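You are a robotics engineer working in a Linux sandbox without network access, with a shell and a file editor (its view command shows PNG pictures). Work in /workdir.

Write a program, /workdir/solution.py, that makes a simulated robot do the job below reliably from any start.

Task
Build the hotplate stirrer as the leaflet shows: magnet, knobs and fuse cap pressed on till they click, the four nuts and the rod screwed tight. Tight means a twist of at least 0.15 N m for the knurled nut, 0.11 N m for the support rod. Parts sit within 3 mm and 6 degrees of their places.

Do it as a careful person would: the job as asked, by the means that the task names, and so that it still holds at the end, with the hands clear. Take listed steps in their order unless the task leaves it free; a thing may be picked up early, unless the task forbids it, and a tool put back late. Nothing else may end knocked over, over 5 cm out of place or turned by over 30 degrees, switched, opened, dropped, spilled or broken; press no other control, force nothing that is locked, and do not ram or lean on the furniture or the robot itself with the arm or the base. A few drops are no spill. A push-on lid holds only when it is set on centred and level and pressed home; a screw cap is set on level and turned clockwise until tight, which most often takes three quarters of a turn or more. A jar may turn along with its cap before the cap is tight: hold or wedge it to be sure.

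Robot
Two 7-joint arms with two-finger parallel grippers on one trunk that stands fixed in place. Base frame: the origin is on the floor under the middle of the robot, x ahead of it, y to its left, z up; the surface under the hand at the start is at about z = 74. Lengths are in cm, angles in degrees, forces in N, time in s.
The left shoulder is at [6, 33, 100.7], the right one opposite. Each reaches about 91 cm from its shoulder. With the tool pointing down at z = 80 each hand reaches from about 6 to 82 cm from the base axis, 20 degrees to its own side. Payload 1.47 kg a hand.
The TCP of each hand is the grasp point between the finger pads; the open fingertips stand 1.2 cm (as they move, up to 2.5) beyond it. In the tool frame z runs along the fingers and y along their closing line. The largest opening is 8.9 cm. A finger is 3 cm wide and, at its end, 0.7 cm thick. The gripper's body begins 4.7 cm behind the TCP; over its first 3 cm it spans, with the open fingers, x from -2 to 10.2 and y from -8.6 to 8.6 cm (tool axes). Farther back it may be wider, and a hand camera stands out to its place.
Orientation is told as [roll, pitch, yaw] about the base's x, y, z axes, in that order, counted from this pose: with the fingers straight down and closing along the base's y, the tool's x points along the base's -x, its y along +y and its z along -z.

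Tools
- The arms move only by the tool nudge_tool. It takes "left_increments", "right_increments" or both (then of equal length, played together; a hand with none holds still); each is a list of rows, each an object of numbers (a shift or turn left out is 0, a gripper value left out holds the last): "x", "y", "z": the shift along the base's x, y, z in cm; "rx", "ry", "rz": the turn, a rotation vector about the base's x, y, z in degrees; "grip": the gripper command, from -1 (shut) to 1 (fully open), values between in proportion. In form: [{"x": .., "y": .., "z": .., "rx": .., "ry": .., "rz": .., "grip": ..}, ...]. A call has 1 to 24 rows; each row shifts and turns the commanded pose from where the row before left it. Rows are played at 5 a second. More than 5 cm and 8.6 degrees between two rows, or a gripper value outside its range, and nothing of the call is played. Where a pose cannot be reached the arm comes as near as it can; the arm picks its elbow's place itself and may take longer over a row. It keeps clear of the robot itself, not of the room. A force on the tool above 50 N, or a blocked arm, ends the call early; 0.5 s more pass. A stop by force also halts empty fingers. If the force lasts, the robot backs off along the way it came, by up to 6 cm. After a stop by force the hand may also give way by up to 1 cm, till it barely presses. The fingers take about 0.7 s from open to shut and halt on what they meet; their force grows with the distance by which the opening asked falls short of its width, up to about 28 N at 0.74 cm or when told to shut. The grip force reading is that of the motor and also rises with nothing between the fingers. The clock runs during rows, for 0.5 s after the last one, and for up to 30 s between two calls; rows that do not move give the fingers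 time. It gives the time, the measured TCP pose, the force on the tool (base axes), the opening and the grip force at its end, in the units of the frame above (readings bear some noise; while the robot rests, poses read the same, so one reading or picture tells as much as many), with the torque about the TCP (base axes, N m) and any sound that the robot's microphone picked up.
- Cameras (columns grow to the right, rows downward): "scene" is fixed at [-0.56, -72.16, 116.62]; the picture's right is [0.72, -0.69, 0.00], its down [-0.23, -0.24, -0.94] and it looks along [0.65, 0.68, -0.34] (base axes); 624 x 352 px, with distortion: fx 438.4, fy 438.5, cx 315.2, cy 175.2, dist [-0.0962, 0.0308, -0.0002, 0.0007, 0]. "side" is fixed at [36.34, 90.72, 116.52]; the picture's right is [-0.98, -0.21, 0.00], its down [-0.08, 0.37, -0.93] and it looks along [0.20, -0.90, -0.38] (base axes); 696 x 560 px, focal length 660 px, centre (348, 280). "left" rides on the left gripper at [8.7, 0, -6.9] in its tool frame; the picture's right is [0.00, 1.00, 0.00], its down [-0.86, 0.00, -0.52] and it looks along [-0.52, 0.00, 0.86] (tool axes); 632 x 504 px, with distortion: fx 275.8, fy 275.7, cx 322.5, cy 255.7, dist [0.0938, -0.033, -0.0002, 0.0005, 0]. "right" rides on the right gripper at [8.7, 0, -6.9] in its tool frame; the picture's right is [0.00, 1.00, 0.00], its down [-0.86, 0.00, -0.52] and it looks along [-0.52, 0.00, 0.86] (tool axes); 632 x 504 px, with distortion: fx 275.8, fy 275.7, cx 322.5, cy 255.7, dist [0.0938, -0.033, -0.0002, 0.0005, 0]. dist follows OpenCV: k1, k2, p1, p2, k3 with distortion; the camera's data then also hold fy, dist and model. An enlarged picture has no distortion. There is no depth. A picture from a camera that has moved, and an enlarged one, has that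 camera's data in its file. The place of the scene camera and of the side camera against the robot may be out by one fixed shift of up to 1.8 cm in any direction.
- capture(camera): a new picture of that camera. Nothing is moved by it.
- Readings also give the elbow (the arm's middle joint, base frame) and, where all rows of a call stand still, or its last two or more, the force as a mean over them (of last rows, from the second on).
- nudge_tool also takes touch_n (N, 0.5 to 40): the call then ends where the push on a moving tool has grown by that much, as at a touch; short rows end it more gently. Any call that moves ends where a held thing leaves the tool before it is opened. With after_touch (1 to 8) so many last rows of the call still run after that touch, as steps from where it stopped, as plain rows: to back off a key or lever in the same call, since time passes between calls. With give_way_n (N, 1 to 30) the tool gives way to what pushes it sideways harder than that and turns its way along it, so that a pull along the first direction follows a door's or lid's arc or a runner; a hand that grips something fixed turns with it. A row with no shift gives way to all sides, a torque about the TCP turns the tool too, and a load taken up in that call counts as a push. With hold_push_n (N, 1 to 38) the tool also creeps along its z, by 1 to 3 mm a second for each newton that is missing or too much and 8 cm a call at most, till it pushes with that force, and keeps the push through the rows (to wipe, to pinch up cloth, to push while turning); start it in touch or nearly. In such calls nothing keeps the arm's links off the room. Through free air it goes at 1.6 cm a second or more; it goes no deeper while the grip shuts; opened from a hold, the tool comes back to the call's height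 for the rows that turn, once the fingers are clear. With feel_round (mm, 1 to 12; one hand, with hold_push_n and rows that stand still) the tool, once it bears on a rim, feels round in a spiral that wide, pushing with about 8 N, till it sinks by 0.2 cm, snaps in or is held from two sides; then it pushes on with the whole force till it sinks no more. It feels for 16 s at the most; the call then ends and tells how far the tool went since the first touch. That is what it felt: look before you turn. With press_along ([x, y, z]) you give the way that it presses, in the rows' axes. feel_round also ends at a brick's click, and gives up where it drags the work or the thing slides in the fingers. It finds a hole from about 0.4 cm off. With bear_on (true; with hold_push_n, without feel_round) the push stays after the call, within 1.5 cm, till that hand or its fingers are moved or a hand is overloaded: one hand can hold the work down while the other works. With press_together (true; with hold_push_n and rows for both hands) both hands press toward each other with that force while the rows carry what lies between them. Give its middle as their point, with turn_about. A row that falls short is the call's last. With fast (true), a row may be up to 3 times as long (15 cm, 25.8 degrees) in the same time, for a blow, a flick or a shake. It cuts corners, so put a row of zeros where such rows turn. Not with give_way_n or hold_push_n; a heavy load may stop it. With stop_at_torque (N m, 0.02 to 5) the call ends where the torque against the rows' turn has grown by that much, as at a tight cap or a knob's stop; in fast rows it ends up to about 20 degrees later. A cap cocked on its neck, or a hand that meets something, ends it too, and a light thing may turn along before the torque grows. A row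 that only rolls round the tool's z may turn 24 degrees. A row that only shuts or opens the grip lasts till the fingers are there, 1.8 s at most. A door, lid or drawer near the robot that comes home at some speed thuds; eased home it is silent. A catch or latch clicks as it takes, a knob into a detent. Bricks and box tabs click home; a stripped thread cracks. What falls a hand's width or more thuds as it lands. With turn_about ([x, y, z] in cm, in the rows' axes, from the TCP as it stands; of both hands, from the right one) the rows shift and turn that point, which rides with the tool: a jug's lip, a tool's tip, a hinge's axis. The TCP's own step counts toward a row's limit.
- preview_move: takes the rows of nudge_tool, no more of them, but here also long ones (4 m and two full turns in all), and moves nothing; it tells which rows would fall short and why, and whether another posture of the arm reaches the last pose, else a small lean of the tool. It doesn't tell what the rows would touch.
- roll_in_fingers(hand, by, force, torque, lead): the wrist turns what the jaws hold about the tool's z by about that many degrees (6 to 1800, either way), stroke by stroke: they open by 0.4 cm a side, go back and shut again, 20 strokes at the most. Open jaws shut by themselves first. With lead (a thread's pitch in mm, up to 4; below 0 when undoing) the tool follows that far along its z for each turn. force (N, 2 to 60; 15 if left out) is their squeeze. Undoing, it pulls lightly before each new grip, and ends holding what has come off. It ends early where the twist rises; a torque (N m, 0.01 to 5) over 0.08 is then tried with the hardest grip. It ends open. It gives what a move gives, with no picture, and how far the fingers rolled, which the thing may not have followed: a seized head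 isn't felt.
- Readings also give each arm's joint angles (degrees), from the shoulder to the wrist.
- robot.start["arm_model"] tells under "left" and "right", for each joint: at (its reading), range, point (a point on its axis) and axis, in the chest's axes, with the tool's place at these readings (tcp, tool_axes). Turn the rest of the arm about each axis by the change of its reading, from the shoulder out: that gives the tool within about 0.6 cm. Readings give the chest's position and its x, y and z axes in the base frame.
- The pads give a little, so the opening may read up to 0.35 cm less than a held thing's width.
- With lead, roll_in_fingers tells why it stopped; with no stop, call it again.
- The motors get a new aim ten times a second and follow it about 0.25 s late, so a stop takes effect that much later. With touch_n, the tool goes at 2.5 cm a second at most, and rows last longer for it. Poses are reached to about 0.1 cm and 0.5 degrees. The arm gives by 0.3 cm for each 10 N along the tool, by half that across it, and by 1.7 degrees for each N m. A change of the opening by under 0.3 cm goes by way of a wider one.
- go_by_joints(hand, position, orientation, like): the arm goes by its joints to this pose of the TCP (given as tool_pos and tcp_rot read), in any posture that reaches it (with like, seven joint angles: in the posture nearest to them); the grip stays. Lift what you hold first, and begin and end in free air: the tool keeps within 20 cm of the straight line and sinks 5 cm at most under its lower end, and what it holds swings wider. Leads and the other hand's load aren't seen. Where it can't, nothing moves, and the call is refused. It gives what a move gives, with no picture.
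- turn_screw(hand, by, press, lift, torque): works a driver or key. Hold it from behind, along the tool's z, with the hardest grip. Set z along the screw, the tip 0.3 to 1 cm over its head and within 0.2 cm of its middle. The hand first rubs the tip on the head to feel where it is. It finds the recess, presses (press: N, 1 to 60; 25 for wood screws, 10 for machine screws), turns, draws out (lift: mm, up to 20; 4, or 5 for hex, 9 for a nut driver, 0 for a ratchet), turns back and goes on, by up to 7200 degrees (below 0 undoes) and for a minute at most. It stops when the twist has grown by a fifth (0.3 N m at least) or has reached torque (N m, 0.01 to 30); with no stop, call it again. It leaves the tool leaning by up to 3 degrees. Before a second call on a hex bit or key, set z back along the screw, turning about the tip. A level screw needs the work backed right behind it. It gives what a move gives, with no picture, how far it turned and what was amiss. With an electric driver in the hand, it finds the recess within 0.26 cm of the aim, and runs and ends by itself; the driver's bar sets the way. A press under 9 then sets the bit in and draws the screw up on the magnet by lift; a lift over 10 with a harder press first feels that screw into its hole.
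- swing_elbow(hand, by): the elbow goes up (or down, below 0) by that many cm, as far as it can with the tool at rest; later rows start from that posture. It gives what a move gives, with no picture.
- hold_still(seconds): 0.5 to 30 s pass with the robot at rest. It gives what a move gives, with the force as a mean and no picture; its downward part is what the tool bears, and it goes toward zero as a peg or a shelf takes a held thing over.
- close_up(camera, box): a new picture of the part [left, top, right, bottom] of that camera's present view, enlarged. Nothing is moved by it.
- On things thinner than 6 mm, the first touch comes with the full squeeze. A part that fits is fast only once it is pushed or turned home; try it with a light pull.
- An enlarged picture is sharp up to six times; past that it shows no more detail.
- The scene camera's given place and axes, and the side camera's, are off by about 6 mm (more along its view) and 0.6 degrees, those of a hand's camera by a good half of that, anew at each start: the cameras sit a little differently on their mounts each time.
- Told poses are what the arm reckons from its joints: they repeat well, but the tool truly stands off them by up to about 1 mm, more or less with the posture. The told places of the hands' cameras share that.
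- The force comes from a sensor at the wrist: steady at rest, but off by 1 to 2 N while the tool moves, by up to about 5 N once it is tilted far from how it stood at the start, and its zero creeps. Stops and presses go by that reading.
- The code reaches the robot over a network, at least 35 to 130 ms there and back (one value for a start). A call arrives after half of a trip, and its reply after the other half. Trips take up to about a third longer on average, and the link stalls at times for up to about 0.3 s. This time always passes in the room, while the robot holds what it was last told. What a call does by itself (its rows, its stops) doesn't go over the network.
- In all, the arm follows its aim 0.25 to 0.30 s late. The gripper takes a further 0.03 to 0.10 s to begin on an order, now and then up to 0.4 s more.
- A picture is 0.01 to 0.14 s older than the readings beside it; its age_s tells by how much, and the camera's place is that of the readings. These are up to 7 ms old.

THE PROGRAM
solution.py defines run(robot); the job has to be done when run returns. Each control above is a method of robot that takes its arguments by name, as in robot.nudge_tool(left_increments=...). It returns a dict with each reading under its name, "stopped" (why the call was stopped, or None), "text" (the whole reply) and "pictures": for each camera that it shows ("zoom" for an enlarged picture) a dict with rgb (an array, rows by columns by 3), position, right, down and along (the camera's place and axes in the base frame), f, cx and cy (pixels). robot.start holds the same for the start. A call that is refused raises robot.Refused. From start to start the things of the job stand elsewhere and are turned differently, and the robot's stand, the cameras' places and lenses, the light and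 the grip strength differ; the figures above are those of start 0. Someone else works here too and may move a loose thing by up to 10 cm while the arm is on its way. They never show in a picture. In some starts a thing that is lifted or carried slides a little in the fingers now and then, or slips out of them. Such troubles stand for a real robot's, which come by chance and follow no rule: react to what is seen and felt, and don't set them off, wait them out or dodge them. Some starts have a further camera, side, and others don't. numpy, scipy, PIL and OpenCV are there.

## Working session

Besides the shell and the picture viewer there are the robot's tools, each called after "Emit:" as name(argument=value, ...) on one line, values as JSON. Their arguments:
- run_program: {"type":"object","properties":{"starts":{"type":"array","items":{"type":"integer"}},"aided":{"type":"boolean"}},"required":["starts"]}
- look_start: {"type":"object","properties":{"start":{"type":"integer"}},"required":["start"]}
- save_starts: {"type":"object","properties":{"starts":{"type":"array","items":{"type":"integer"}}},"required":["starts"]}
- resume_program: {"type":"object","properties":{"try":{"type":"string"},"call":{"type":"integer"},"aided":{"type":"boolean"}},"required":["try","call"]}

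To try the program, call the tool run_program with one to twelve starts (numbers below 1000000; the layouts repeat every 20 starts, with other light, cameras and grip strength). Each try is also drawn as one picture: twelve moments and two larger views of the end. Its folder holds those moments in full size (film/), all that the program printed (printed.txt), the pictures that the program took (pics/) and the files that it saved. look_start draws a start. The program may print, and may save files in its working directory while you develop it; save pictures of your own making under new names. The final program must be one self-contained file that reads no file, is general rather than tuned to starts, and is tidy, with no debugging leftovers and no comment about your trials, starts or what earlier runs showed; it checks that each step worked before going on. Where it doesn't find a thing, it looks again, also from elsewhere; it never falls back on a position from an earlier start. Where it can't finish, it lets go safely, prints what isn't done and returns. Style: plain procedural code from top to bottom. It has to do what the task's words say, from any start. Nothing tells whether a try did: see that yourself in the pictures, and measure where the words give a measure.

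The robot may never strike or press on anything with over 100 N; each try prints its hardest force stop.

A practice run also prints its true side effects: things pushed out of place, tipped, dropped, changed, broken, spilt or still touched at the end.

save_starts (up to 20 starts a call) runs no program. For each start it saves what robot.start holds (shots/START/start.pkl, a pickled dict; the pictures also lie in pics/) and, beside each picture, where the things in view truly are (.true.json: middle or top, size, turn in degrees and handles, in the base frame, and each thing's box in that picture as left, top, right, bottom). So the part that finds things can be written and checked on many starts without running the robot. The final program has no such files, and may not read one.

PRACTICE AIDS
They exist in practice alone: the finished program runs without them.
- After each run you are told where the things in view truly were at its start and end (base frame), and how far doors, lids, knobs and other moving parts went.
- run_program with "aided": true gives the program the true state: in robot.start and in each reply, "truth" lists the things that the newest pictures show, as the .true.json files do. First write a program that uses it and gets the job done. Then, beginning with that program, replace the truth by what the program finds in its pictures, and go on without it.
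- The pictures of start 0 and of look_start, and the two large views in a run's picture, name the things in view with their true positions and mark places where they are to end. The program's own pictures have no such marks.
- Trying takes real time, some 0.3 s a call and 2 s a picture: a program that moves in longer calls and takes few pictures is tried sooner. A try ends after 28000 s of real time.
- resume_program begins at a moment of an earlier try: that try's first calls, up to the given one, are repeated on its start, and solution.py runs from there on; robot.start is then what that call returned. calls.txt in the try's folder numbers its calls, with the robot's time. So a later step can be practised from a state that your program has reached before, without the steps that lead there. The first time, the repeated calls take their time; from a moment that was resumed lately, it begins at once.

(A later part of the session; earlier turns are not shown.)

Emit:
run_program(starts=[100,101,102,103,104,125,126,107,108,129,130,151])

```text
start 100: the program ran to its end; ended at 162 s after 81 calls; force stops 0; side effects: none; picture: runs/032_start100/film.png
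truly, at the start (base frame, cm): hotplate housing middle [56.0, 2.0, 78.7], turned -90.0 degrees; stirrer motor middle [70.4, -19.1, 76.6], turned -58.0 degrees; circuit board middle [58.4, -34.6, 77.3], turned -92.0 degrees; control panel middle [68.8, -33.1, 76.1], turned -86.0 degrees; fuse middle [50.0, 26.1, 76.2], turned -93.0 degrees; heat shield middle [46.2, 39.3, 76.7], turned -93.0 degrees; ceramic spacer middle [38.1, 8.0, 75.0], turned 150.0 degrees; ceramic spacer middle [51.7, -41.8, 75.6], turned 55.0 degrees; ceramic spacer middle [44.2, -24.6, 75.6], turned 11.0 degrees; ceramic spacer middle [43.4, -19.2, 75.6], turned 102.0 degrees; heater plate middle [63.2, 38.3, 76.9], turned -93.0 degrees; white top plate middle [62.2, 21.4, 77.4], turned -93.0 degrees; ring magnet middle [59.1, -19.9, 75.1], turned 150.0 degrees; red knob middle [36.9, -6.5, 74.9], turned 82.0 degrees; blue knob middle [40.2, -29.3, 75.5], turned 4.0 degrees; fuse cap middle [49.8, 29.8, 75.6], turned 34.0 degrees
truly, at the end (base frame, cm): hotplate housing middle [56.0, 2.0, 78.7], turned -90.0 degrees; stirrer motor middle [70.4, -19.1, 76.6], turned -58.0 degrees; circuit board middle [58.4, -34.6, 77.3], turned -92.0 degrees; control panel middle [68.8, -33.1, 76.1], turned -86.0 degrees; fuse middle [50.9, 24.7, 75.6], turned -33.0 degrees; heat shield middle [46.2, 39.3, 76.7], turned -93.0 degrees; ceramic spacer middle [38.1, 8.0, 75.0], turned 150.0 degrees; ceramic spacer middle [51.7, -41.8, 75.6], turned 55.0 degrees; ceramic spacer middle [44.2, -24.6, 75.6], turned 11.0 degrees; ceramic spacer middle [43.4, -19.2, 75.6], turned 102.0 degrees; heater plate middle [63.2, 38.3, 76.9], turned -93.0 degrees; white top plate middle [62.2, 21.4, 77.4], turned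 -93.0 degrees; ring magnet middle [59.1, -19.9, 75.1], turned 150.0 degrees; red knob middle [36.9, -6.5, 74.9], turned 82.0 degrees; blue knob middle [40.2, -29.3, 75.5], turned 4.0 degrees; fuse cap middle [49.8, 29.8, 75.6], turned 34.0 degrees
robot time 162, real 274, cpu 30, calls 81, MB 315

start 101: the program ran to its end; ended at 214 s after 105 calls; force stops 0; side effects: none; picture: runs/032_start101/film.png
truly, at the start (base frame, cm): hotplate housing middle [62.9, 8.1, 78.7], turned -94.0 degrees; stirrer motor middle [74.4, -7.1, 76.6], turned 146.0 degrees; circuit board middle [44.8, -13.5, 76.5], turned -1.0 degrees; control panel middle [70.4, -29.5, 76.1], turned -90.0 degrees; fuse middle [56.4, 31.0, 76.2], turned -89.0 degrees; heat shield middle [51.7, 44.0, 76.7], turned -89.0 degrees; ceramic spacer middle [53.8, -30.0, 75.6], turned -46.0 degrees; ceramic spacer middle [77.0, -18.6, 74.7], turned 91.0 degrees; ceramic spacer middle [55.3, -9.6, 75.6], turned 73.0 degrees; ceramic spacer middle [71.3, -14.8, 75.6], turned 130.0 degrees; heater plate middle [68.7, 44.2, 76.9], turned -89.0 degrees; white top plate middle [68.9, 27.2, 77.4], turned -89.0 degrees; ring magnet middle [88.3, -30.9, 74.5], turned 95.0 degrees; red knob middle [45.4, -22.1, 75.5], turned 91.0 degrees; blue knob middle [44.7, 4.8, 74.9], turned -22.0 degrees; fuse cap middle [41.9, 31.4, 75.0], turned 69.0 degrees
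truly, at the end (base frame, cm): hotplate housing middle [62.9, 8.1, 78.7], turned -94.0 degrees; stirrer motor middle [74.4, -7.1, 76.6], turned 146.0 degrees; circuit board middle [44.8, -13.5, 76.5], turned -1.0 degrees; control panel middle [70.4, -29.5, 76.1], turned -90.0 degrees; fuse middle [57.5, 28.5, 74.9], turned 31.0 degrees; heat shield middle [51.7, 44.0, 76.7], turned -89.0 degrees; ceramic spacer middle [53.8, -30.0, 75.6], turned -46.0 degrees; ceramic spacer middle [77.0, -18.6, 74.7], turned 91.0 degrees; ceramic spacer middle [55.3, -9.6, 75.6], turned 73.0 degrees; ceramic spacer middle [71.3, -14.8, 75.6], turned 130.0 degrees; heater plate middle [68.7, 44.2, 76.9], turned -89.0 degrees; white top plate middle [69.0, 27.2, 77.4], turned -89.0 degrees; ring magnet middle [88.3, -30.9, 74.5], turned 95.0 degrees; red knob middle [45.4, -22.1, 75.5], turned 91.0 degrees; blue knob middle [44.7, 4.8, 74.9], turned -22.0 degrees; fuse cap middle [41.9, 31.4, 75.0], turned 69.0 degrees
robot time 214, real 352, cpu 32, calls 105, MB 309

start 102: the program ran to its end; ended at 162 s after 81 calls; force stops 0; side effects: none; picture: runs/032_start102/film.png
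truly, at the start (base frame, cm): hotplate housing middle [58.5, 1.6, 78.7], turned -92.0 degrees; stirrer motor middle [77.7, -15.2, 76.4], turned 97.0 degrees; circuit board middle [62.0, -33.5, 77.3], turned -90.0 degrees; control panel middle [71.6, -33.5, 76.1], turned -90.0 degrees; fuse middle [54.3, 27.4, 76.2], turned -88.0 degrees; heat shield middle [49.4, 40.3, 76.7], turned -88.0 degrees; ceramic spacer middle [44.2, -14.8, 75.6], turned -52.0 degrees; ceramic spacer middle [53.2, -39.1, 75.6], turned 89.0 degrees; ceramic spacer middle [44.1, -23.5, 75.6], turned -96.0 degrees; ceramic spacer middle [57.9, -14.1, 75.6], turned 95.0 degrees; heater plate middle [66.4, 40.8, 76.9], turned -88.0 degrees; white top plate middle [66.9, 23.8, 77.4], turned -88.0 degrees; ring magnet middle [73.6, -21.6, 75.1], turned 100.0 degrees; red knob middle [42.5, -33.6, 75.3], turned 96.0 degrees; blue knob middle [83.8, -31.3, 74.9], turned -170.0 degrees; fuse cap middle [88.8, 27.9, 75.0], turned 63.0 degrees
truly, at the end (base frame, cm): hotplate housing middle [58.5, 1.6, 78.7], turned -92.0 degrees; stirrer motor middle [77.7, -15.2, 76.4], turned 97.0 degrees; circuit board middle [62.0, -33.5, 77.3], turned -90.0 degrees; control panel middle [71.6, -33.5, 76.1], turned -90.0 degrees; fuse middle [54.9, 26.2, 76.2], turned -39.0 degrees; heat shield middle [49.4, 40.3, 76.7], turned -88.0 degrees; ceramic spacer middle [44.2, -14.8, 75.6], turned -52.0 degrees; ceramic spacer middle [53.2, -39.1, 75.6], turned 89.0 degrees; ceramic spacer middle [44.1, -23.5, 75.6], turned -96.0 degrees; ceramic spacer middle [57.9, -14.1, 75.6], turned 95.0 degrees; heater plate middle [66.4, 40.8, 76.9], turned -88.0 degrees; white top plate middle [66.9, 23.8, 77.4],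 turned -88.0 degrees; ring magnet middle [73.6, -21.6, 75.1], turned 100.0 degrees; red knob middle [42.5, -33.6, 75.3], turned 96.0 degrees; blue knob middle [83.8, -31.3, 74.9], turned -170.0 degrees; fuse cap middle [88.8, 27.9, 75.0], turned 63.0 degrees
robot time 162, real 283, cpu 30, calls 81, MB 312

start 103: the program ran to its end; ended at 172 s after 85 calls; force stops 0; side effects: none; picture: runs/032_start103/film.png
truly, at the start (base frame, cm): hotplate housing middle [51.4, 13.5, 78.7], turned -89.0 degrees; stirrer motor middle [73.1, -15.9, 76.1], turned -104.0 degrees; circuit board middle [47.8, -17.2, 77.3], turned -17.0 degrees; control panel middle [65.5, -26.4, 75.8], turned -175.0 degrees; fuse middle [47.0, 37.4, 76.2], turned -88.0 degrees; heat shield middle [42.2, 50.3, 76.7], turned -88.0 degrees; ceramic spacer middle [49.5, -1.0, 75.6], turned -64.0 degrees; ceramic spacer middle [64.9, -6.8, 75.6], turned -69.0 degrees; ceramic spacer middle [32.3, -28.9, 74.7], turned -88.0 degrees; ceramic spacer middle [31.2, -3.2, 75.0], turned -16.0 degrees; heater plate middle [59.1, 50.7, 76.9], turned -88.0 degrees; white top plate middle [59.6, 33.7, 77.4], turned -88.0 degrees; ring magnet middle [40.3, -9.6, 75.1], turned -9.0 degrees; red knob middle [43.6, -3.0, 75.5], turned 66.0 degrees; blue knob middle [59.4, -1.6, 75.5], turned 59.0 degrees; fuse cap middle [36.7, 28.4, 75.6], turned 105.0 degrees
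truly, at the end (base frame, cm): hotplate housing middle [51.4, 13.5, 78.7], turned -89.0 degrees; stirrer motor middle [73.1, -15.9, 76.1], turned -104.0 degrees; circuit board middle [47.8, -17.2, 77.3], turned -17.0 degrees; control panel middle [65.5, -26.4, 75.8], turned -175.0 degrees; fuse middle [48.3, 35.0, 74.9], turned 31.0 degrees; heat shield middle [42.2, 50.3, 76.7], turned -88.0 degrees; ceramic spacer middle [49.5, -1.0, 75.6], turned -64.0 degrees; ceramic spacer middle [64.9, -6.8, 75.6], turned -69.0 degrees; ceramic spacer middle [32.3, -28.9, 74.7], turned -88.0 degrees; ceramic spacer middle [31.2, -3.2, 75.0], turned -16.0 degrees; heater plate middle [59.1, 50.7, 76.9], turned -88.0 degrees; white top plate middle [59.6, 33.7, 77.4], turned -88.0 degrees; ring magnet middle [40.3, -9.6, 75.1], turned -9.0 degrees; red knob middle [43.6, -3.0, 75.5], turned 66.0 degrees; blue knob middle [59.4, -1.6, 75.5], turned 59.0 degrees; fuse cap middle [36.7, 28.4, 75.6], turned 105.0 degrees
robot time 172, real 272, cpu 28, calls 85, MB 313

start 104: the program ran to its end; ended at 164 s after 82 calls; force stops 0; side effects: none; picture: runs/032_start104/film.png
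truly, at the start (base frame, cm): hotplate housing middle [46.0, -3.0, 78.7], turned -90.0 degrees; stirrer motor middle [56.5, -19.5, 76.6], turned -90.0 degrees; circuit board middle [44.6, -48.3, 76.7], turned -140.0 degrees; control panel middle [65.0, -37.2, 75.5], turned 38.0 degrees; fuse middle [42.4, 20.4, 76.2], turned -89.0 degrees; heat shield middle [37.8, 33.3, 76.7], turned -89.0 degrees; ceramic spacer middle [33.2, -37.5, 75.6], turned -123.0 degrees; ceramic spacer middle [49.3, -38.7, 75.6], turned 78.0 degrees; ceramic spacer middle [29.4, -33.1, 75.6], turned -139.0 degrees; ceramic spacer middle [62.6, -18.0, 74.7], turned -86.0 degrees; heater plate middle [54.8, 33.5, 76.9], turned -89.0 degrees; white top plate middle [55.0, 16.5, 77.4], turned -89.0 degrees; ring magnet middle [59.3, -26.0, 75.1], turned -108.0 degrees; red knob middle [46.5, -15.5, 75.5], turned -46.0 degrees; blue knob middle [28.1, -22.9, 75.4], turned 76.0 degrees; fuse cap middle [27.4, -5.8, 75.0], turned 114.0 degrees
truly, at the end (base frame, cm): hotplate housing middle [46.0, -3.0, 78.7], turned -90.0 degrees; stirrer motor middle [56.5, -19.5, 76.6], turned -90.0 degrees; circuit board middle [44.6, -48.3, 76.7], turned -140.0 degrees; control panel middle [65.0, -37.2, 75.5], turned 38.0 degrees; fuse middle [43.1, 17.5, 76.2], turned -130.0 degrees; heat shield middle [37.8, 33.3, 76.7], turned -89.0 degrees; ceramic spacer middle [33.2, -37.5, 75.6], turned -123.0 degrees; ceramic spacer middle [49.3, -38.7, 75.6], turned 78.0 degrees; ceramic spacer middle [29.4, -33.1, 75.6], turned -139.0 degrees; ceramic spacer middle [62.6, -18.0, 74.7], turned -86.0 degrees; heater plate middle [54.8, 33.5, 76.9], turned -89.0 degrees; white top plate middle [54.9, 16.5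, 77.4], turned -89.0 degrees; ring magnet middle [59.3, -26.0, 75.1], turned -108.0 degrees; red knob middle [46.5, -15.5, 75.5], turned -46.0 degrees; blue knob middle [28.1, -22.9, 75.4], turned 76.0 degrees; fuse cap middle [27.4, -5.8, 75.0], turned 114.0 degrees
robot time 164, real 257, cpu 28, calls 82, MB 312

start 125: the program ran to its end; ended at 162 s after 77 calls; force stops 0; side effects: none; picture: runs/032_start125/film.png
truly, at the start (base frame, cm): hotplate housing middle [57.4, 2.3, 78.7], turned -84.0 degrees; stirrer motor middle [55.9, -14.2, 76.6], turned 68.0 degrees; circuit board middle [53.0, -43.4, 76.4], turned -13.0 degrees; control panel middle [71.9, -32.5, 75.5], turned 79.0 degrees; fuse middle [52.6, 26.5, 76.2], turned -89.0 degrees; heat shield middle [47.8, 39.4, 76.7], turned -89.0 degrees; ceramic spacer middle [35.9, -8.1, 75.0], turned 152.0 degrees; ceramic spacer middle [40.3, -13.8, 75.6], turned -68.0 degrees; ceramic spacer middle [70.8, -16.3, 75.6], turned 60.0 degrees; ceramic spacer middle [57.5, -27.3, 75.6], turned 176.0 degrees; heater plate middle [64.8, 39.7, 76.9], turned -89.0 degrees; white top plate middle [65.2, 22.7, 77.4], turned -89.0 degrees; ring magnet middle [64.7, -21.1, 75.1], turned -13.0 degrees; red knob middle [36.1, -26.7, 74.9], turned 145.0 degrees; blue knob middle [44.2, -30.5, 75.5], turned -114.0 degrees; fuse cap middle [39.1, 24.4, 75.3], turned 76.0 degrees
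truly, at the end (base frame, cm): hotplate housing middle [57.4, 2.3, 78.7], turned -84.0 degrees; stirrer motor middle [55.9, -14.2, 76.6], turned 68.0 degrees; circuit board middle [53.0, -43.4, 76.4], turned -13.0 degrees; control panel middle [71.9, -32.5, 75.5], turned 79.0 degrees; fuse middle [53.3, 24.4, 76.2], turned -89.0 degrees; heat shield middle [47.8, 39.4, 76.7], turned -89.0 degrees; ceramic spacer middle [35.9, -8.1, 75.0], turned 152.0 degrees; ceramic spacer middle [40.3, -13.8, 75.6], turned -68.0 degrees; ceramic spacer middle [70.8, -16.3, 75.6], turned 60.0 degrees; ceramic spacer middle [57.5, -27.3, 75.6], turned 176.0 degrees; heater plate middle [64.8, 39.7, 76.9], turned -89.0 degrees; white top plate middle [65.2, 22.7, 77.4], turned -89.0 degrees; ring magnet middle [64.7, -21.1, 75.1], turned -13.0 degrees; red knob middle [36.1, -26.7, 74.9], turned 145.0 degrees; blue knob middle [44.2, -30.5, 75.5], turned -114.0 degrees; fuse cap middle [39.1, 24.4, 75.3], turned 76.0 degrees
robot time 162, real 265, cpu 32, calls 77, MB 313

start 126: the program ran to its end; ended at 165 s after 83 calls; force stops 0; side effects: none; picture: runs/032_start126/film.png
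truly, at the start (base frame, cm): hotplate housing middle [61.1, 7.3, 78.7], turned -92.0 degrees; stirrer motor middle [66.8, -14.4, 76.6], turned -35.0 degrees; circuit board middle [65.9, -31.2, 77.3], turned -114.0 degrees; control panel middle [80.9, -27.6, 75.1], turned 119.0 degrees; fuse middle [57.7, 31.9, 76.2], turned -88.0 degrees; heat shield middle [52.8, 44.8, 76.7], turned -88.0 degrees; ceramic spacer middle [77.9, 7.0, 75.0], turned -30.0 degrees; ceramic spacer middle [49.0, -8.2, 75.6], turned 34.0 degrees; ceramic spacer middle [53.6, -32.5, 75.6], turned 145.0 degrees; ceramic spacer middle [51.2, -23.6, 75.6], turned -178.0 degrees; heater plate middle [69.8, 45.3, 76.9], turned -88.0 degrees; white top plate middle [70.3, 28.3, 77.4], turned -88.0 degrees; ring magnet middle [57.4, -17.7, 75.1], turned -88.0 degrees; red knob middle [40.6, -9.1, 74.9], turned 111.0 degrees; blue knob middle [65.7, -5.8, 75.5], turned -165.0 degrees; fuse cap middle [42.1, 37.9, 75.0], turned 163.0 degrees
truly, at the end (base frame, cm): hotplate housing middle [61.1, 7.3, 78.7], turned -92.0 degrees; stirrer motor middle [66.8, -14.4, 76.6], turned -35.0 degrees; circuit board middle [65.9, -31.2, 77.3], turned -114.0 degrees; control panel middle [80.9, -27.6, 75.1], turned 119.0 degrees; fuse middle [56.5, 30.4, 74.9], turned -125.0 degrees; heat shield middle [52.8, 44.8, 76.7], turned -88.0 degrees; ceramic spacer middle [77.9, 7.0, 75.0], turned -30.0 degrees; ceramic spacer middle [49.0, -8.2, 75.6], turned 34.0 degrees; ceramic spacer middle [53.6, -32.5, 75.6], turned 145.0 degrees; ceramic spacer middle [51.2, -23.6, 75.6], turned -178.0 degrees; heater plate middle [69.8, 45.3, 76.9], turned -88.0 degrees; white top plate middle [70.3, 28.3, 77.4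], turned -88.0 degrees; ring magnet middle [57.4, -17.7, 75.1], turned -88.0 degrees; red knob middle [40.6, -9.1, 74.9], turned 111.0 degrees; blue knob middle [65.7, -5.8, 75.5], turned -165.0 degrees; fuse cap middle [42.1, 37.9, 75.0], turned 163.0 degrees
robot time 164, real 290, cpu 31, calls 83, MB 309

start 107: the program ran to its end; ended at 172 s after 83 calls; force stops 0; side effects: none; picture: runs/032_start107/film.png
truly, at the start (base frame, cm): hotplate housing middle [67.1, -7.4, 78.7], turned -89.0 degrees; stirrer motor middle [76.5, -24.5, 76.6], turned -90.0 degrees; circuit board middle [67.1, -51.0, 76.9], turned 93.0 degrees; control panel middle [83.4, -45.6, 75.2], turned 68.0 degrees; fuse middle [58.8, 15.8, 76.2], turned -88.0 degrees; heat shield middle [53.9, 28.7, 76.7], turned -88.0 degrees; ceramic spacer middle [51.7, -21.6, 75.6], turned 19.0 degrees; ceramic spacer middle [83.4, -32.2, 74.7], turned 94.0 degrees; ceramic spacer middle [78.3, -32.3, 75.6], turned 72.0 degrees; ceramic spacer middle [56.1, -18.6, 75.0], turned 140.0 degrees; heater plate middle [70.9, 29.2, 76.9], turned -88.0 degrees; white top plate middle [71.4, 12.2, 77.4], turned -88.0 degrees; ring magnet middle [71.8, -30.9, 75.1], turned -7.0 degrees; red knob middle [47.9, -43.9, 75.3], turned 91.0 degrees; blue knob middle [59.0, -50.2, 75.5], turned 131.0 degrees; fuse cap middle [50.3, -12.5, 75.0], turned -45.0 degrees
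truly, at the end (base frame, cm): hotplate housing middle [67.1, -7.4, 78.7], turned -89.0 degrees; stirrer motor middle [76.5, -24.5, 76.6], turned -90.0 degrees; circuit board middle [67.1, -51.0, 76.9], turned 93.0 degrees; control panel middle [83.4, -45.6, 75.2], turned 68.0 degrees; fuse middle [61.2, 15.0, 74.9], turned -66.0 degrees; heat shield middle [53.9, 28.7, 76.7], turned -88.0 degrees; ceramic spacer middle [51.7, -21.6, 75.6], turned 19.0 degrees; ceramic spacer middle [83.4, -32.2, 74.7], turned 94.0 degrees; ceramic spacer middle [78.3, -32.3, 75.6], turned 72.0 degrees; ceramic spacer middle [56.1, -18.6, 75.0], turned 140.0 degrees; heater plate middle [70.9, 29.2, 76.9], turned -88.0 degrees; white top plate middle [71.4, 12.2, 77.4], turned -88.0 degrees; ring magnet middle [71.8, -30.9, 75.1], turned -7.0 degrees; red knob middle [47.9, -43.9, 75.3], turned 91.0 degrees; blue knob middle [59.0, -50.2, 75.5], turned 131.0 degrees; fuse cap middle [50.3, -12.5, 75.0], turned -45.0 degrees
robot time 172, real 293, cpu 29, calls 83, MB 316

start 108: the program ran to its end; ended at 164 s after 80 calls; force stops 0; side effects: none; picture: runs/032_start108/film.png
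truly, at the start (base frame, cm): hotplate housing middle [57.8, 2.6, 78.7], turned -84.0 degrees; stirrer motor middle [67.2, -16.7, 76.6], turned -76.0 degrees; circuit board middle [66.8, -41.2, 76.9], turned -72.0 degrees; control panel middle [85.7, -32.3, 75.0], turned -102.0 degrees; fuse middle [61.0, 25.5, 76.2], turned -90.0 degrees; heat shield middle [56.5, 38.5, 76.7], turned -90.0 degrees; ceramic spacer middle [74.6, 7.5, 75.0], turned 82.0 degrees; ceramic spacer middle [77.5, -25.9, 75.6], turned 136.0 degrees; ceramic spacer middle [56.9, -23.9, 75.6], turned -70.0 degrees; ceramic spacer middle [45.7, -18.4, 75.0], turned 158.0 degrees; heater plate middle [73.5, 38.5, 76.9], turned -90.0 degrees; white top plate middle [73.5, 21.5, 77.4], turned -90.0 degrees; ring magnet middle [75.7, -16.9, 75.1], turned 119.0 degrees; red knob middle [82.6, -16.6, 75.2], turned 78.0 degrees; blue knob middle [49.2, -32.9, 75.5], turned 147.0 degrees; fuse cap middle [46.9, 27.5, 75.0], turned -81.0 degrees
truly, at the end (base frame, cm): hotplate housing middle [57.8, 2.6, 78.7], turned -84.0 degrees; stirrer motor middle [67.2, -16.7, 76.6], turned -76.0 degrees; circuit board middle [66.8, -41.2, 76.9], turned -72.0 degrees; control panel middle [85.7, -32.3, 75.0], turned -102.0 degrees; fuse middle [61.5, 22.8, 76.2], turned -29.0 degrees; heat shield middle [56.5, 38.5, 76.7], turned -90.0 degrees; ceramic spacer middle [74.6, 7.5, 75.0], turned 82.0 degrees; ceramic spacer middle [77.5, -25.9, 75.6], turned 136.0 degrees; ceramic spacer middle [56.9, -23.9, 75.6], turned -70.0 degrees; ceramic spacer middle [45.7, -18.4, 75.0], turned 158.0 degrees; heater plate middle [73.5, 38.5, 76.9], turned -90.0 degrees; white top plate middle [73.5, 21.5, 77.4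], turned -90.0 degrees; ring magnet middle [75.7, -16.9, 75.1], turned 119.0 degrees; red knob middle [82.6, -16.6, 75.2], turned 78.0 degrees; blue knob middle [49.2, -32.9, 75.5], turned 147.0 degrees; fuse cap middle [46.9, 27.5, 75.0], turned -81.0 degrees
robot time 164, real 273, cpu 30, calls 80, MB 312

start 129: the program ran to its end; ended at 163 s after 85 calls; force stops 0; side effects: none; picture: runs/032_start129/film.png
truly, at the start (base frame, cm): hotplate housing middle [56.2, 2.6, 78.7], turned -87.0 degrees; stirrer motor middle [77.0, -25.8, 76.1], turned 32.0 degrees; circuit board middle [51.6, -37.4, 77.0], turned -173.0 degrees; control panel middle [66.6, -33.5, 76.1], turned -90.0 degrees; fuse middle [51.9, 25.7, 76.2], turned -85.0 degrees; heat shield middle [46.3, 38.3, 76.7], turned -85.0 degrees; ceramic spacer middle [66.4, -12.5, 75.6], turned 163.0 degrees; ceramic spacer middle [54.0, -19.3, 75.6], turned -18.0 degrees; ceramic spacer middle [39.5, -12.8, 75.6], turned -101.0 degrees; ceramic spacer middle [46.9, -28.1, 75.6], turned -15.0 degrees; heater plate middle [63.2, 39.8, 76.9], turned -85.0 degrees; white top plate middle [64.7, 22.8, 77.4], turned -85.0 degrees; ring magnet middle [72.1, -15.1, 75.0], turned -76.0 degrees; red knob middle [38.9, 4.9, 74.9], turned -165.0 degrees; blue knob middle [61.5, -16.1, 75.5], turned 44.0 degrees; fuse cap middle [46.4, 21.1, 75.6], turned 149.0 degrees
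truly, at the end (base frame, cm): hotplate housing middle [56.2, 2.6, 78.7], turned -87.0 degrees; stirrer motor middle [77.0, -25.8, 76.1], turned 32.0 degrees; circuit board middle [51.6, -37.4, 77.0], turned -173.0 degrees; control panel middle [66.6, -33.5, 76.1], turned -90.0 degrees; fuse middle [52.5, 23.4, 76.2], turned -116.0 degrees; heat shield middle [46.3, 38.3, 76.7], turned -85.0 degrees; ceramic spacer middle [66.4, -12.5, 75.6], turned 163.0 degrees; ceramic spacer middle [54.0, -19.3, 75.6], turned -18.0 degrees; ceramic spacer middle [39.5, -12.8, 75.6], turned -101.0 degrees; ceramic spacer middle [46.9, -28.1, 75.6], turned -15.0 degrees; heater plate middle [63.2, 39.8, 76.9], turned -85.0 degrees; white top plate middle [64.7, 22.8, 77.4], turned -85.0 degrees; ring magnet middle [72.1, -15.1, 75.0], turned -76.0 degrees; red knob middle [38.9, 4.9, 74.9], turned -165.0 degrees; blue knob middle [61.5, -16.1, 75.5], turned 44.0 degrees; fuse cap middle [46.4, 21.1, 75.6], turned 149.0 degrees
robot time 163, real 280, cpu 29, calls 85, MB 314

start 130: the program ran to its end; ended at 176 s after 86 calls; force stops 0; side effects: none; picture: runs/032_start130/film.png
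truly, at the start (base frame, cm): hotplate housing middle [54.7, -8.1, 78.7], turned -89.0 degrees; stirrer motor middle [42.4, -24.0, 76.6], turned 170.0 degrees; circuit board middle [62.0, -45.0, 77.3], turned -46.0 degrees; control panel middle [76.0, -40.9, 75.0], turned 79.0 degrees; fuse middle [51.7, 14.5, 76.2], turned -90.0 degrees; heat shield middle [47.2, 27.5, 76.7], turned -90.0 degrees; ceramic spacer middle [53.4, -28.2, 75.6], turned -118.0 degrees; ceramic spacer middle [37.2, -0.6, 75.0], turned 31.0 degrees; ceramic spacer middle [51.1, -21.6, 75.6], turned 133.0 degrees; ceramic spacer middle [73.2, -29.5, 74.7], turned 85.0 degrees; heater plate middle [64.2, 27.4, 76.9], turned -90.0 degrees; white top plate middle [64.2, 10.4, 77.4], turned -90.0 degrees; ring magnet middle [63.7, -23.4, 75.1], turned 140.0 degrees; red knob middle [35.9, -6.7, 74.9], turned 176.0 degrees; blue knob middle [36.2, -48.6, 74.9], turned -40.0 degrees; fuse cap middle [46.8, 38.3, 75.0], turned 112.0 degrees
truly, at the end (base frame, cm): hotplate housing middle [54.7, -8.1, 78.7], turned -89.0 degrees; stirrer motor middle [42.4, -24.0, 76.6], turned 170.0 degrees; circuit board middle [62.0, -45.0, 77.3], turned -46.0 degrees; control panel middle [76.0, -40.9, 75.0], turned 79.0 degrees; fuse middle [54.4, 13.4, 74.9], turned -95.0 degrees; heat shield middle [47.2, 27.5, 76.7], turned -90.0 degrees; ceramic spacer middle [53.4, -28.2, 75.6], turned -118.0 degrees; ceramic spacer middle [37.2, -0.6, 75.0], turned 31.0 degrees; ceramic spacer middle [51.1, -21.6, 75.6], turned 133.0 degrees; ceramic spacer middle [73.2, -29.5, 74.7], turned 85.0 degrees; heater plate middle [64.2, 27.4, 76.9], turned -90.0 degrees; white top plate middle [64.4, 10.8, 77.4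], turned -93.0 degrees; ring magnet middle [63.7, -23.4, 75.1], turned 140.0 degrees; red knob middle [35.9, -6.7, 74.9], turned 176.0 degrees; blue knob middle [36.2, -48.6, 74.9], turned -40.0 degrees; fuse cap middle [46.8, 38.3, 75.0], turned 112.0 degrees
robot time 175, real 279, cpu 31, calls 86, MB 314

start 151: the program ran to its end; ended at 173 s after 86 calls; force stops 0; side effects: none; picture: runs/032_start151/film.png
truly, at the start (base frame, cm): hotplate housing middle [53.2, 8.0, 78.7], turned -87.0 degrees; stirrer motor middle [38.2, -10.3, 76.6], turned 10.0 degrees; circuit board middle [47.4, -37.5, 76.5], turned -170.0 degrees; control panel middle [63.3, -25.8, 76.1], turned -77.0 degrees; fuse middle [46.0, 30.5, 76.2], turned -90.0 degrees; heat shield middle [41.5, 43.5, 76.7], turned -90.0 degrees; ceramic spacer middle [37.8, -33.9, 75.6], turned -21.0 degrees; ceramic spacer middle [34.1, -15.4, 75.6], turned 38.0 degrees; ceramic spacer middle [59.3, -14.6, 75.6], turned 49.0 degrees; ceramic spacer middle [31.6, -24.8, 74.7], turned 93.0 degrees; heater plate middle [58.5, 43.5, 76.9], turned -90.0 degrees; white top plate middle [58.5, 26.5, 77.4], turned -90.0 degrees; ring magnet middle [75.5, -30.2, 74.5], turned -127.0 degrees; red knob middle [30.8, -9.8, 74.9], turned 86.0 degrees; blue knob middle [36.1, -0.4, 74.9], turned -45.0 degrees; fuse cap middle [72.9, 41.7, 75.0], turned -99.0 degrees
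truly, at the end (base frame, cm): hotplate housing middle [53.2, 8.0, 78.7], turned -87.0 degrees; stirrer motor middle [38.2, -10.3, 76.6], turned 10.0 degrees; circuit board middle [47.4, -37.5, 76.5], turned -170.0 degrees; control panel middle [63.3, -25.8, 76.1], turned -77.0 degrees; fuse middle [46.5, 29.5, 76.2], turned -26.0 degrees; heat shield middle [41.5, 43.5, 76.7], turned -90.0 degrees; ceramic spacer middle [37.8, -33.9, 75.6], turned -21.0 degrees; ceramic spacer middle [34.1, -15.4, 75.6], turned 38.0 degrees; ceramic spacer middle [59.3, -14.6, 75.6], turned 49.0 degrees; ceramic spacer middle [31.6, -24.8, 74.7], turned 93.0 degrees; heater plate middle [58.5, 43.5, 76.9], turned -90.0 degrees; white top plate middle [58.5, 26.5, 77.4], turned -90.0 degrees; ring magnet middle [75.5, -30.2, 74.5], turned -127.0 degrees; red knob middle [30.8, -9.8, 74.9], turned 86.0 degrees; blue knob middle [36.1, -0.4, 74.9], turned -45.0 degrees; fuse cap middle [72.9, 41.7, 75.0], turned -99.0 degrees
robot time 172, real 261, cpu 29, calls 86, MB 314
```

```bash
cd /workdir; ls; wc -l src/*.py; cat mk.sh; ls runs | tail -15
```

```text
__pycache__
bundle.py
dev_shim.py
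devlib.py
ds.py
ed.py
fitlib.py
kin.py
mk.sh
mont.py
mounts.pkl
pics
protolib.py
runs
sec.sh
shots
solution.py
src
start0
t_branch.py
t_col.py
t_col2.py
t_find.py
t_find2.py
t_fing0.py
t_fing1.py
t_furn.py
t_map.py
t_o1.py
t_o2.py
t_o3.py
t_obj.py
t_plan.py
t_top.py
t_top2.py
tmp
tr.sh
tri.py
truth.py
    12 src/00_head.py
    96 src/10_shapes.py
   294 src/20_fit.py
   294 src/30_find.py
    98 src/40_room.py
   242 src/50_move.py
   176 src/60_plan.py
   252 src/70_handle.py
   198 src/80_top.py
   148 src/85_screw.py
   199 src/90_job.py
  2009 total
#!/bin/bash
# usage: [CAP=secs] [X=extra.py] mk.sh 'python expr of steps' [resume.pkl]   (dev build)   |   mk.sh final
cd /workdir
if [ "$1" = final ]; then cat src/*.py > solution.py; else
{ cat src/*.py dev_shim.py; echo "RESUME = '$2'"; echo "CAP = ${CAP:-2300}"; echo "def pick_steps(robot, S):"; echo "    return $1"; [ -n "$X" ] && cat $X; } > solution.py; fi
python3 -m py_compile solution.py && python3 -m pyflakes solution.py 2>/dev/null; wc -l solution.py
031_start1035
031_start1036
031_start1038
032_start100
032_start101
032_start102
032_start103
032_start104
032_start107
032_start108
032_start125
032_start126
032_start129
032_start130
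032_start151
```

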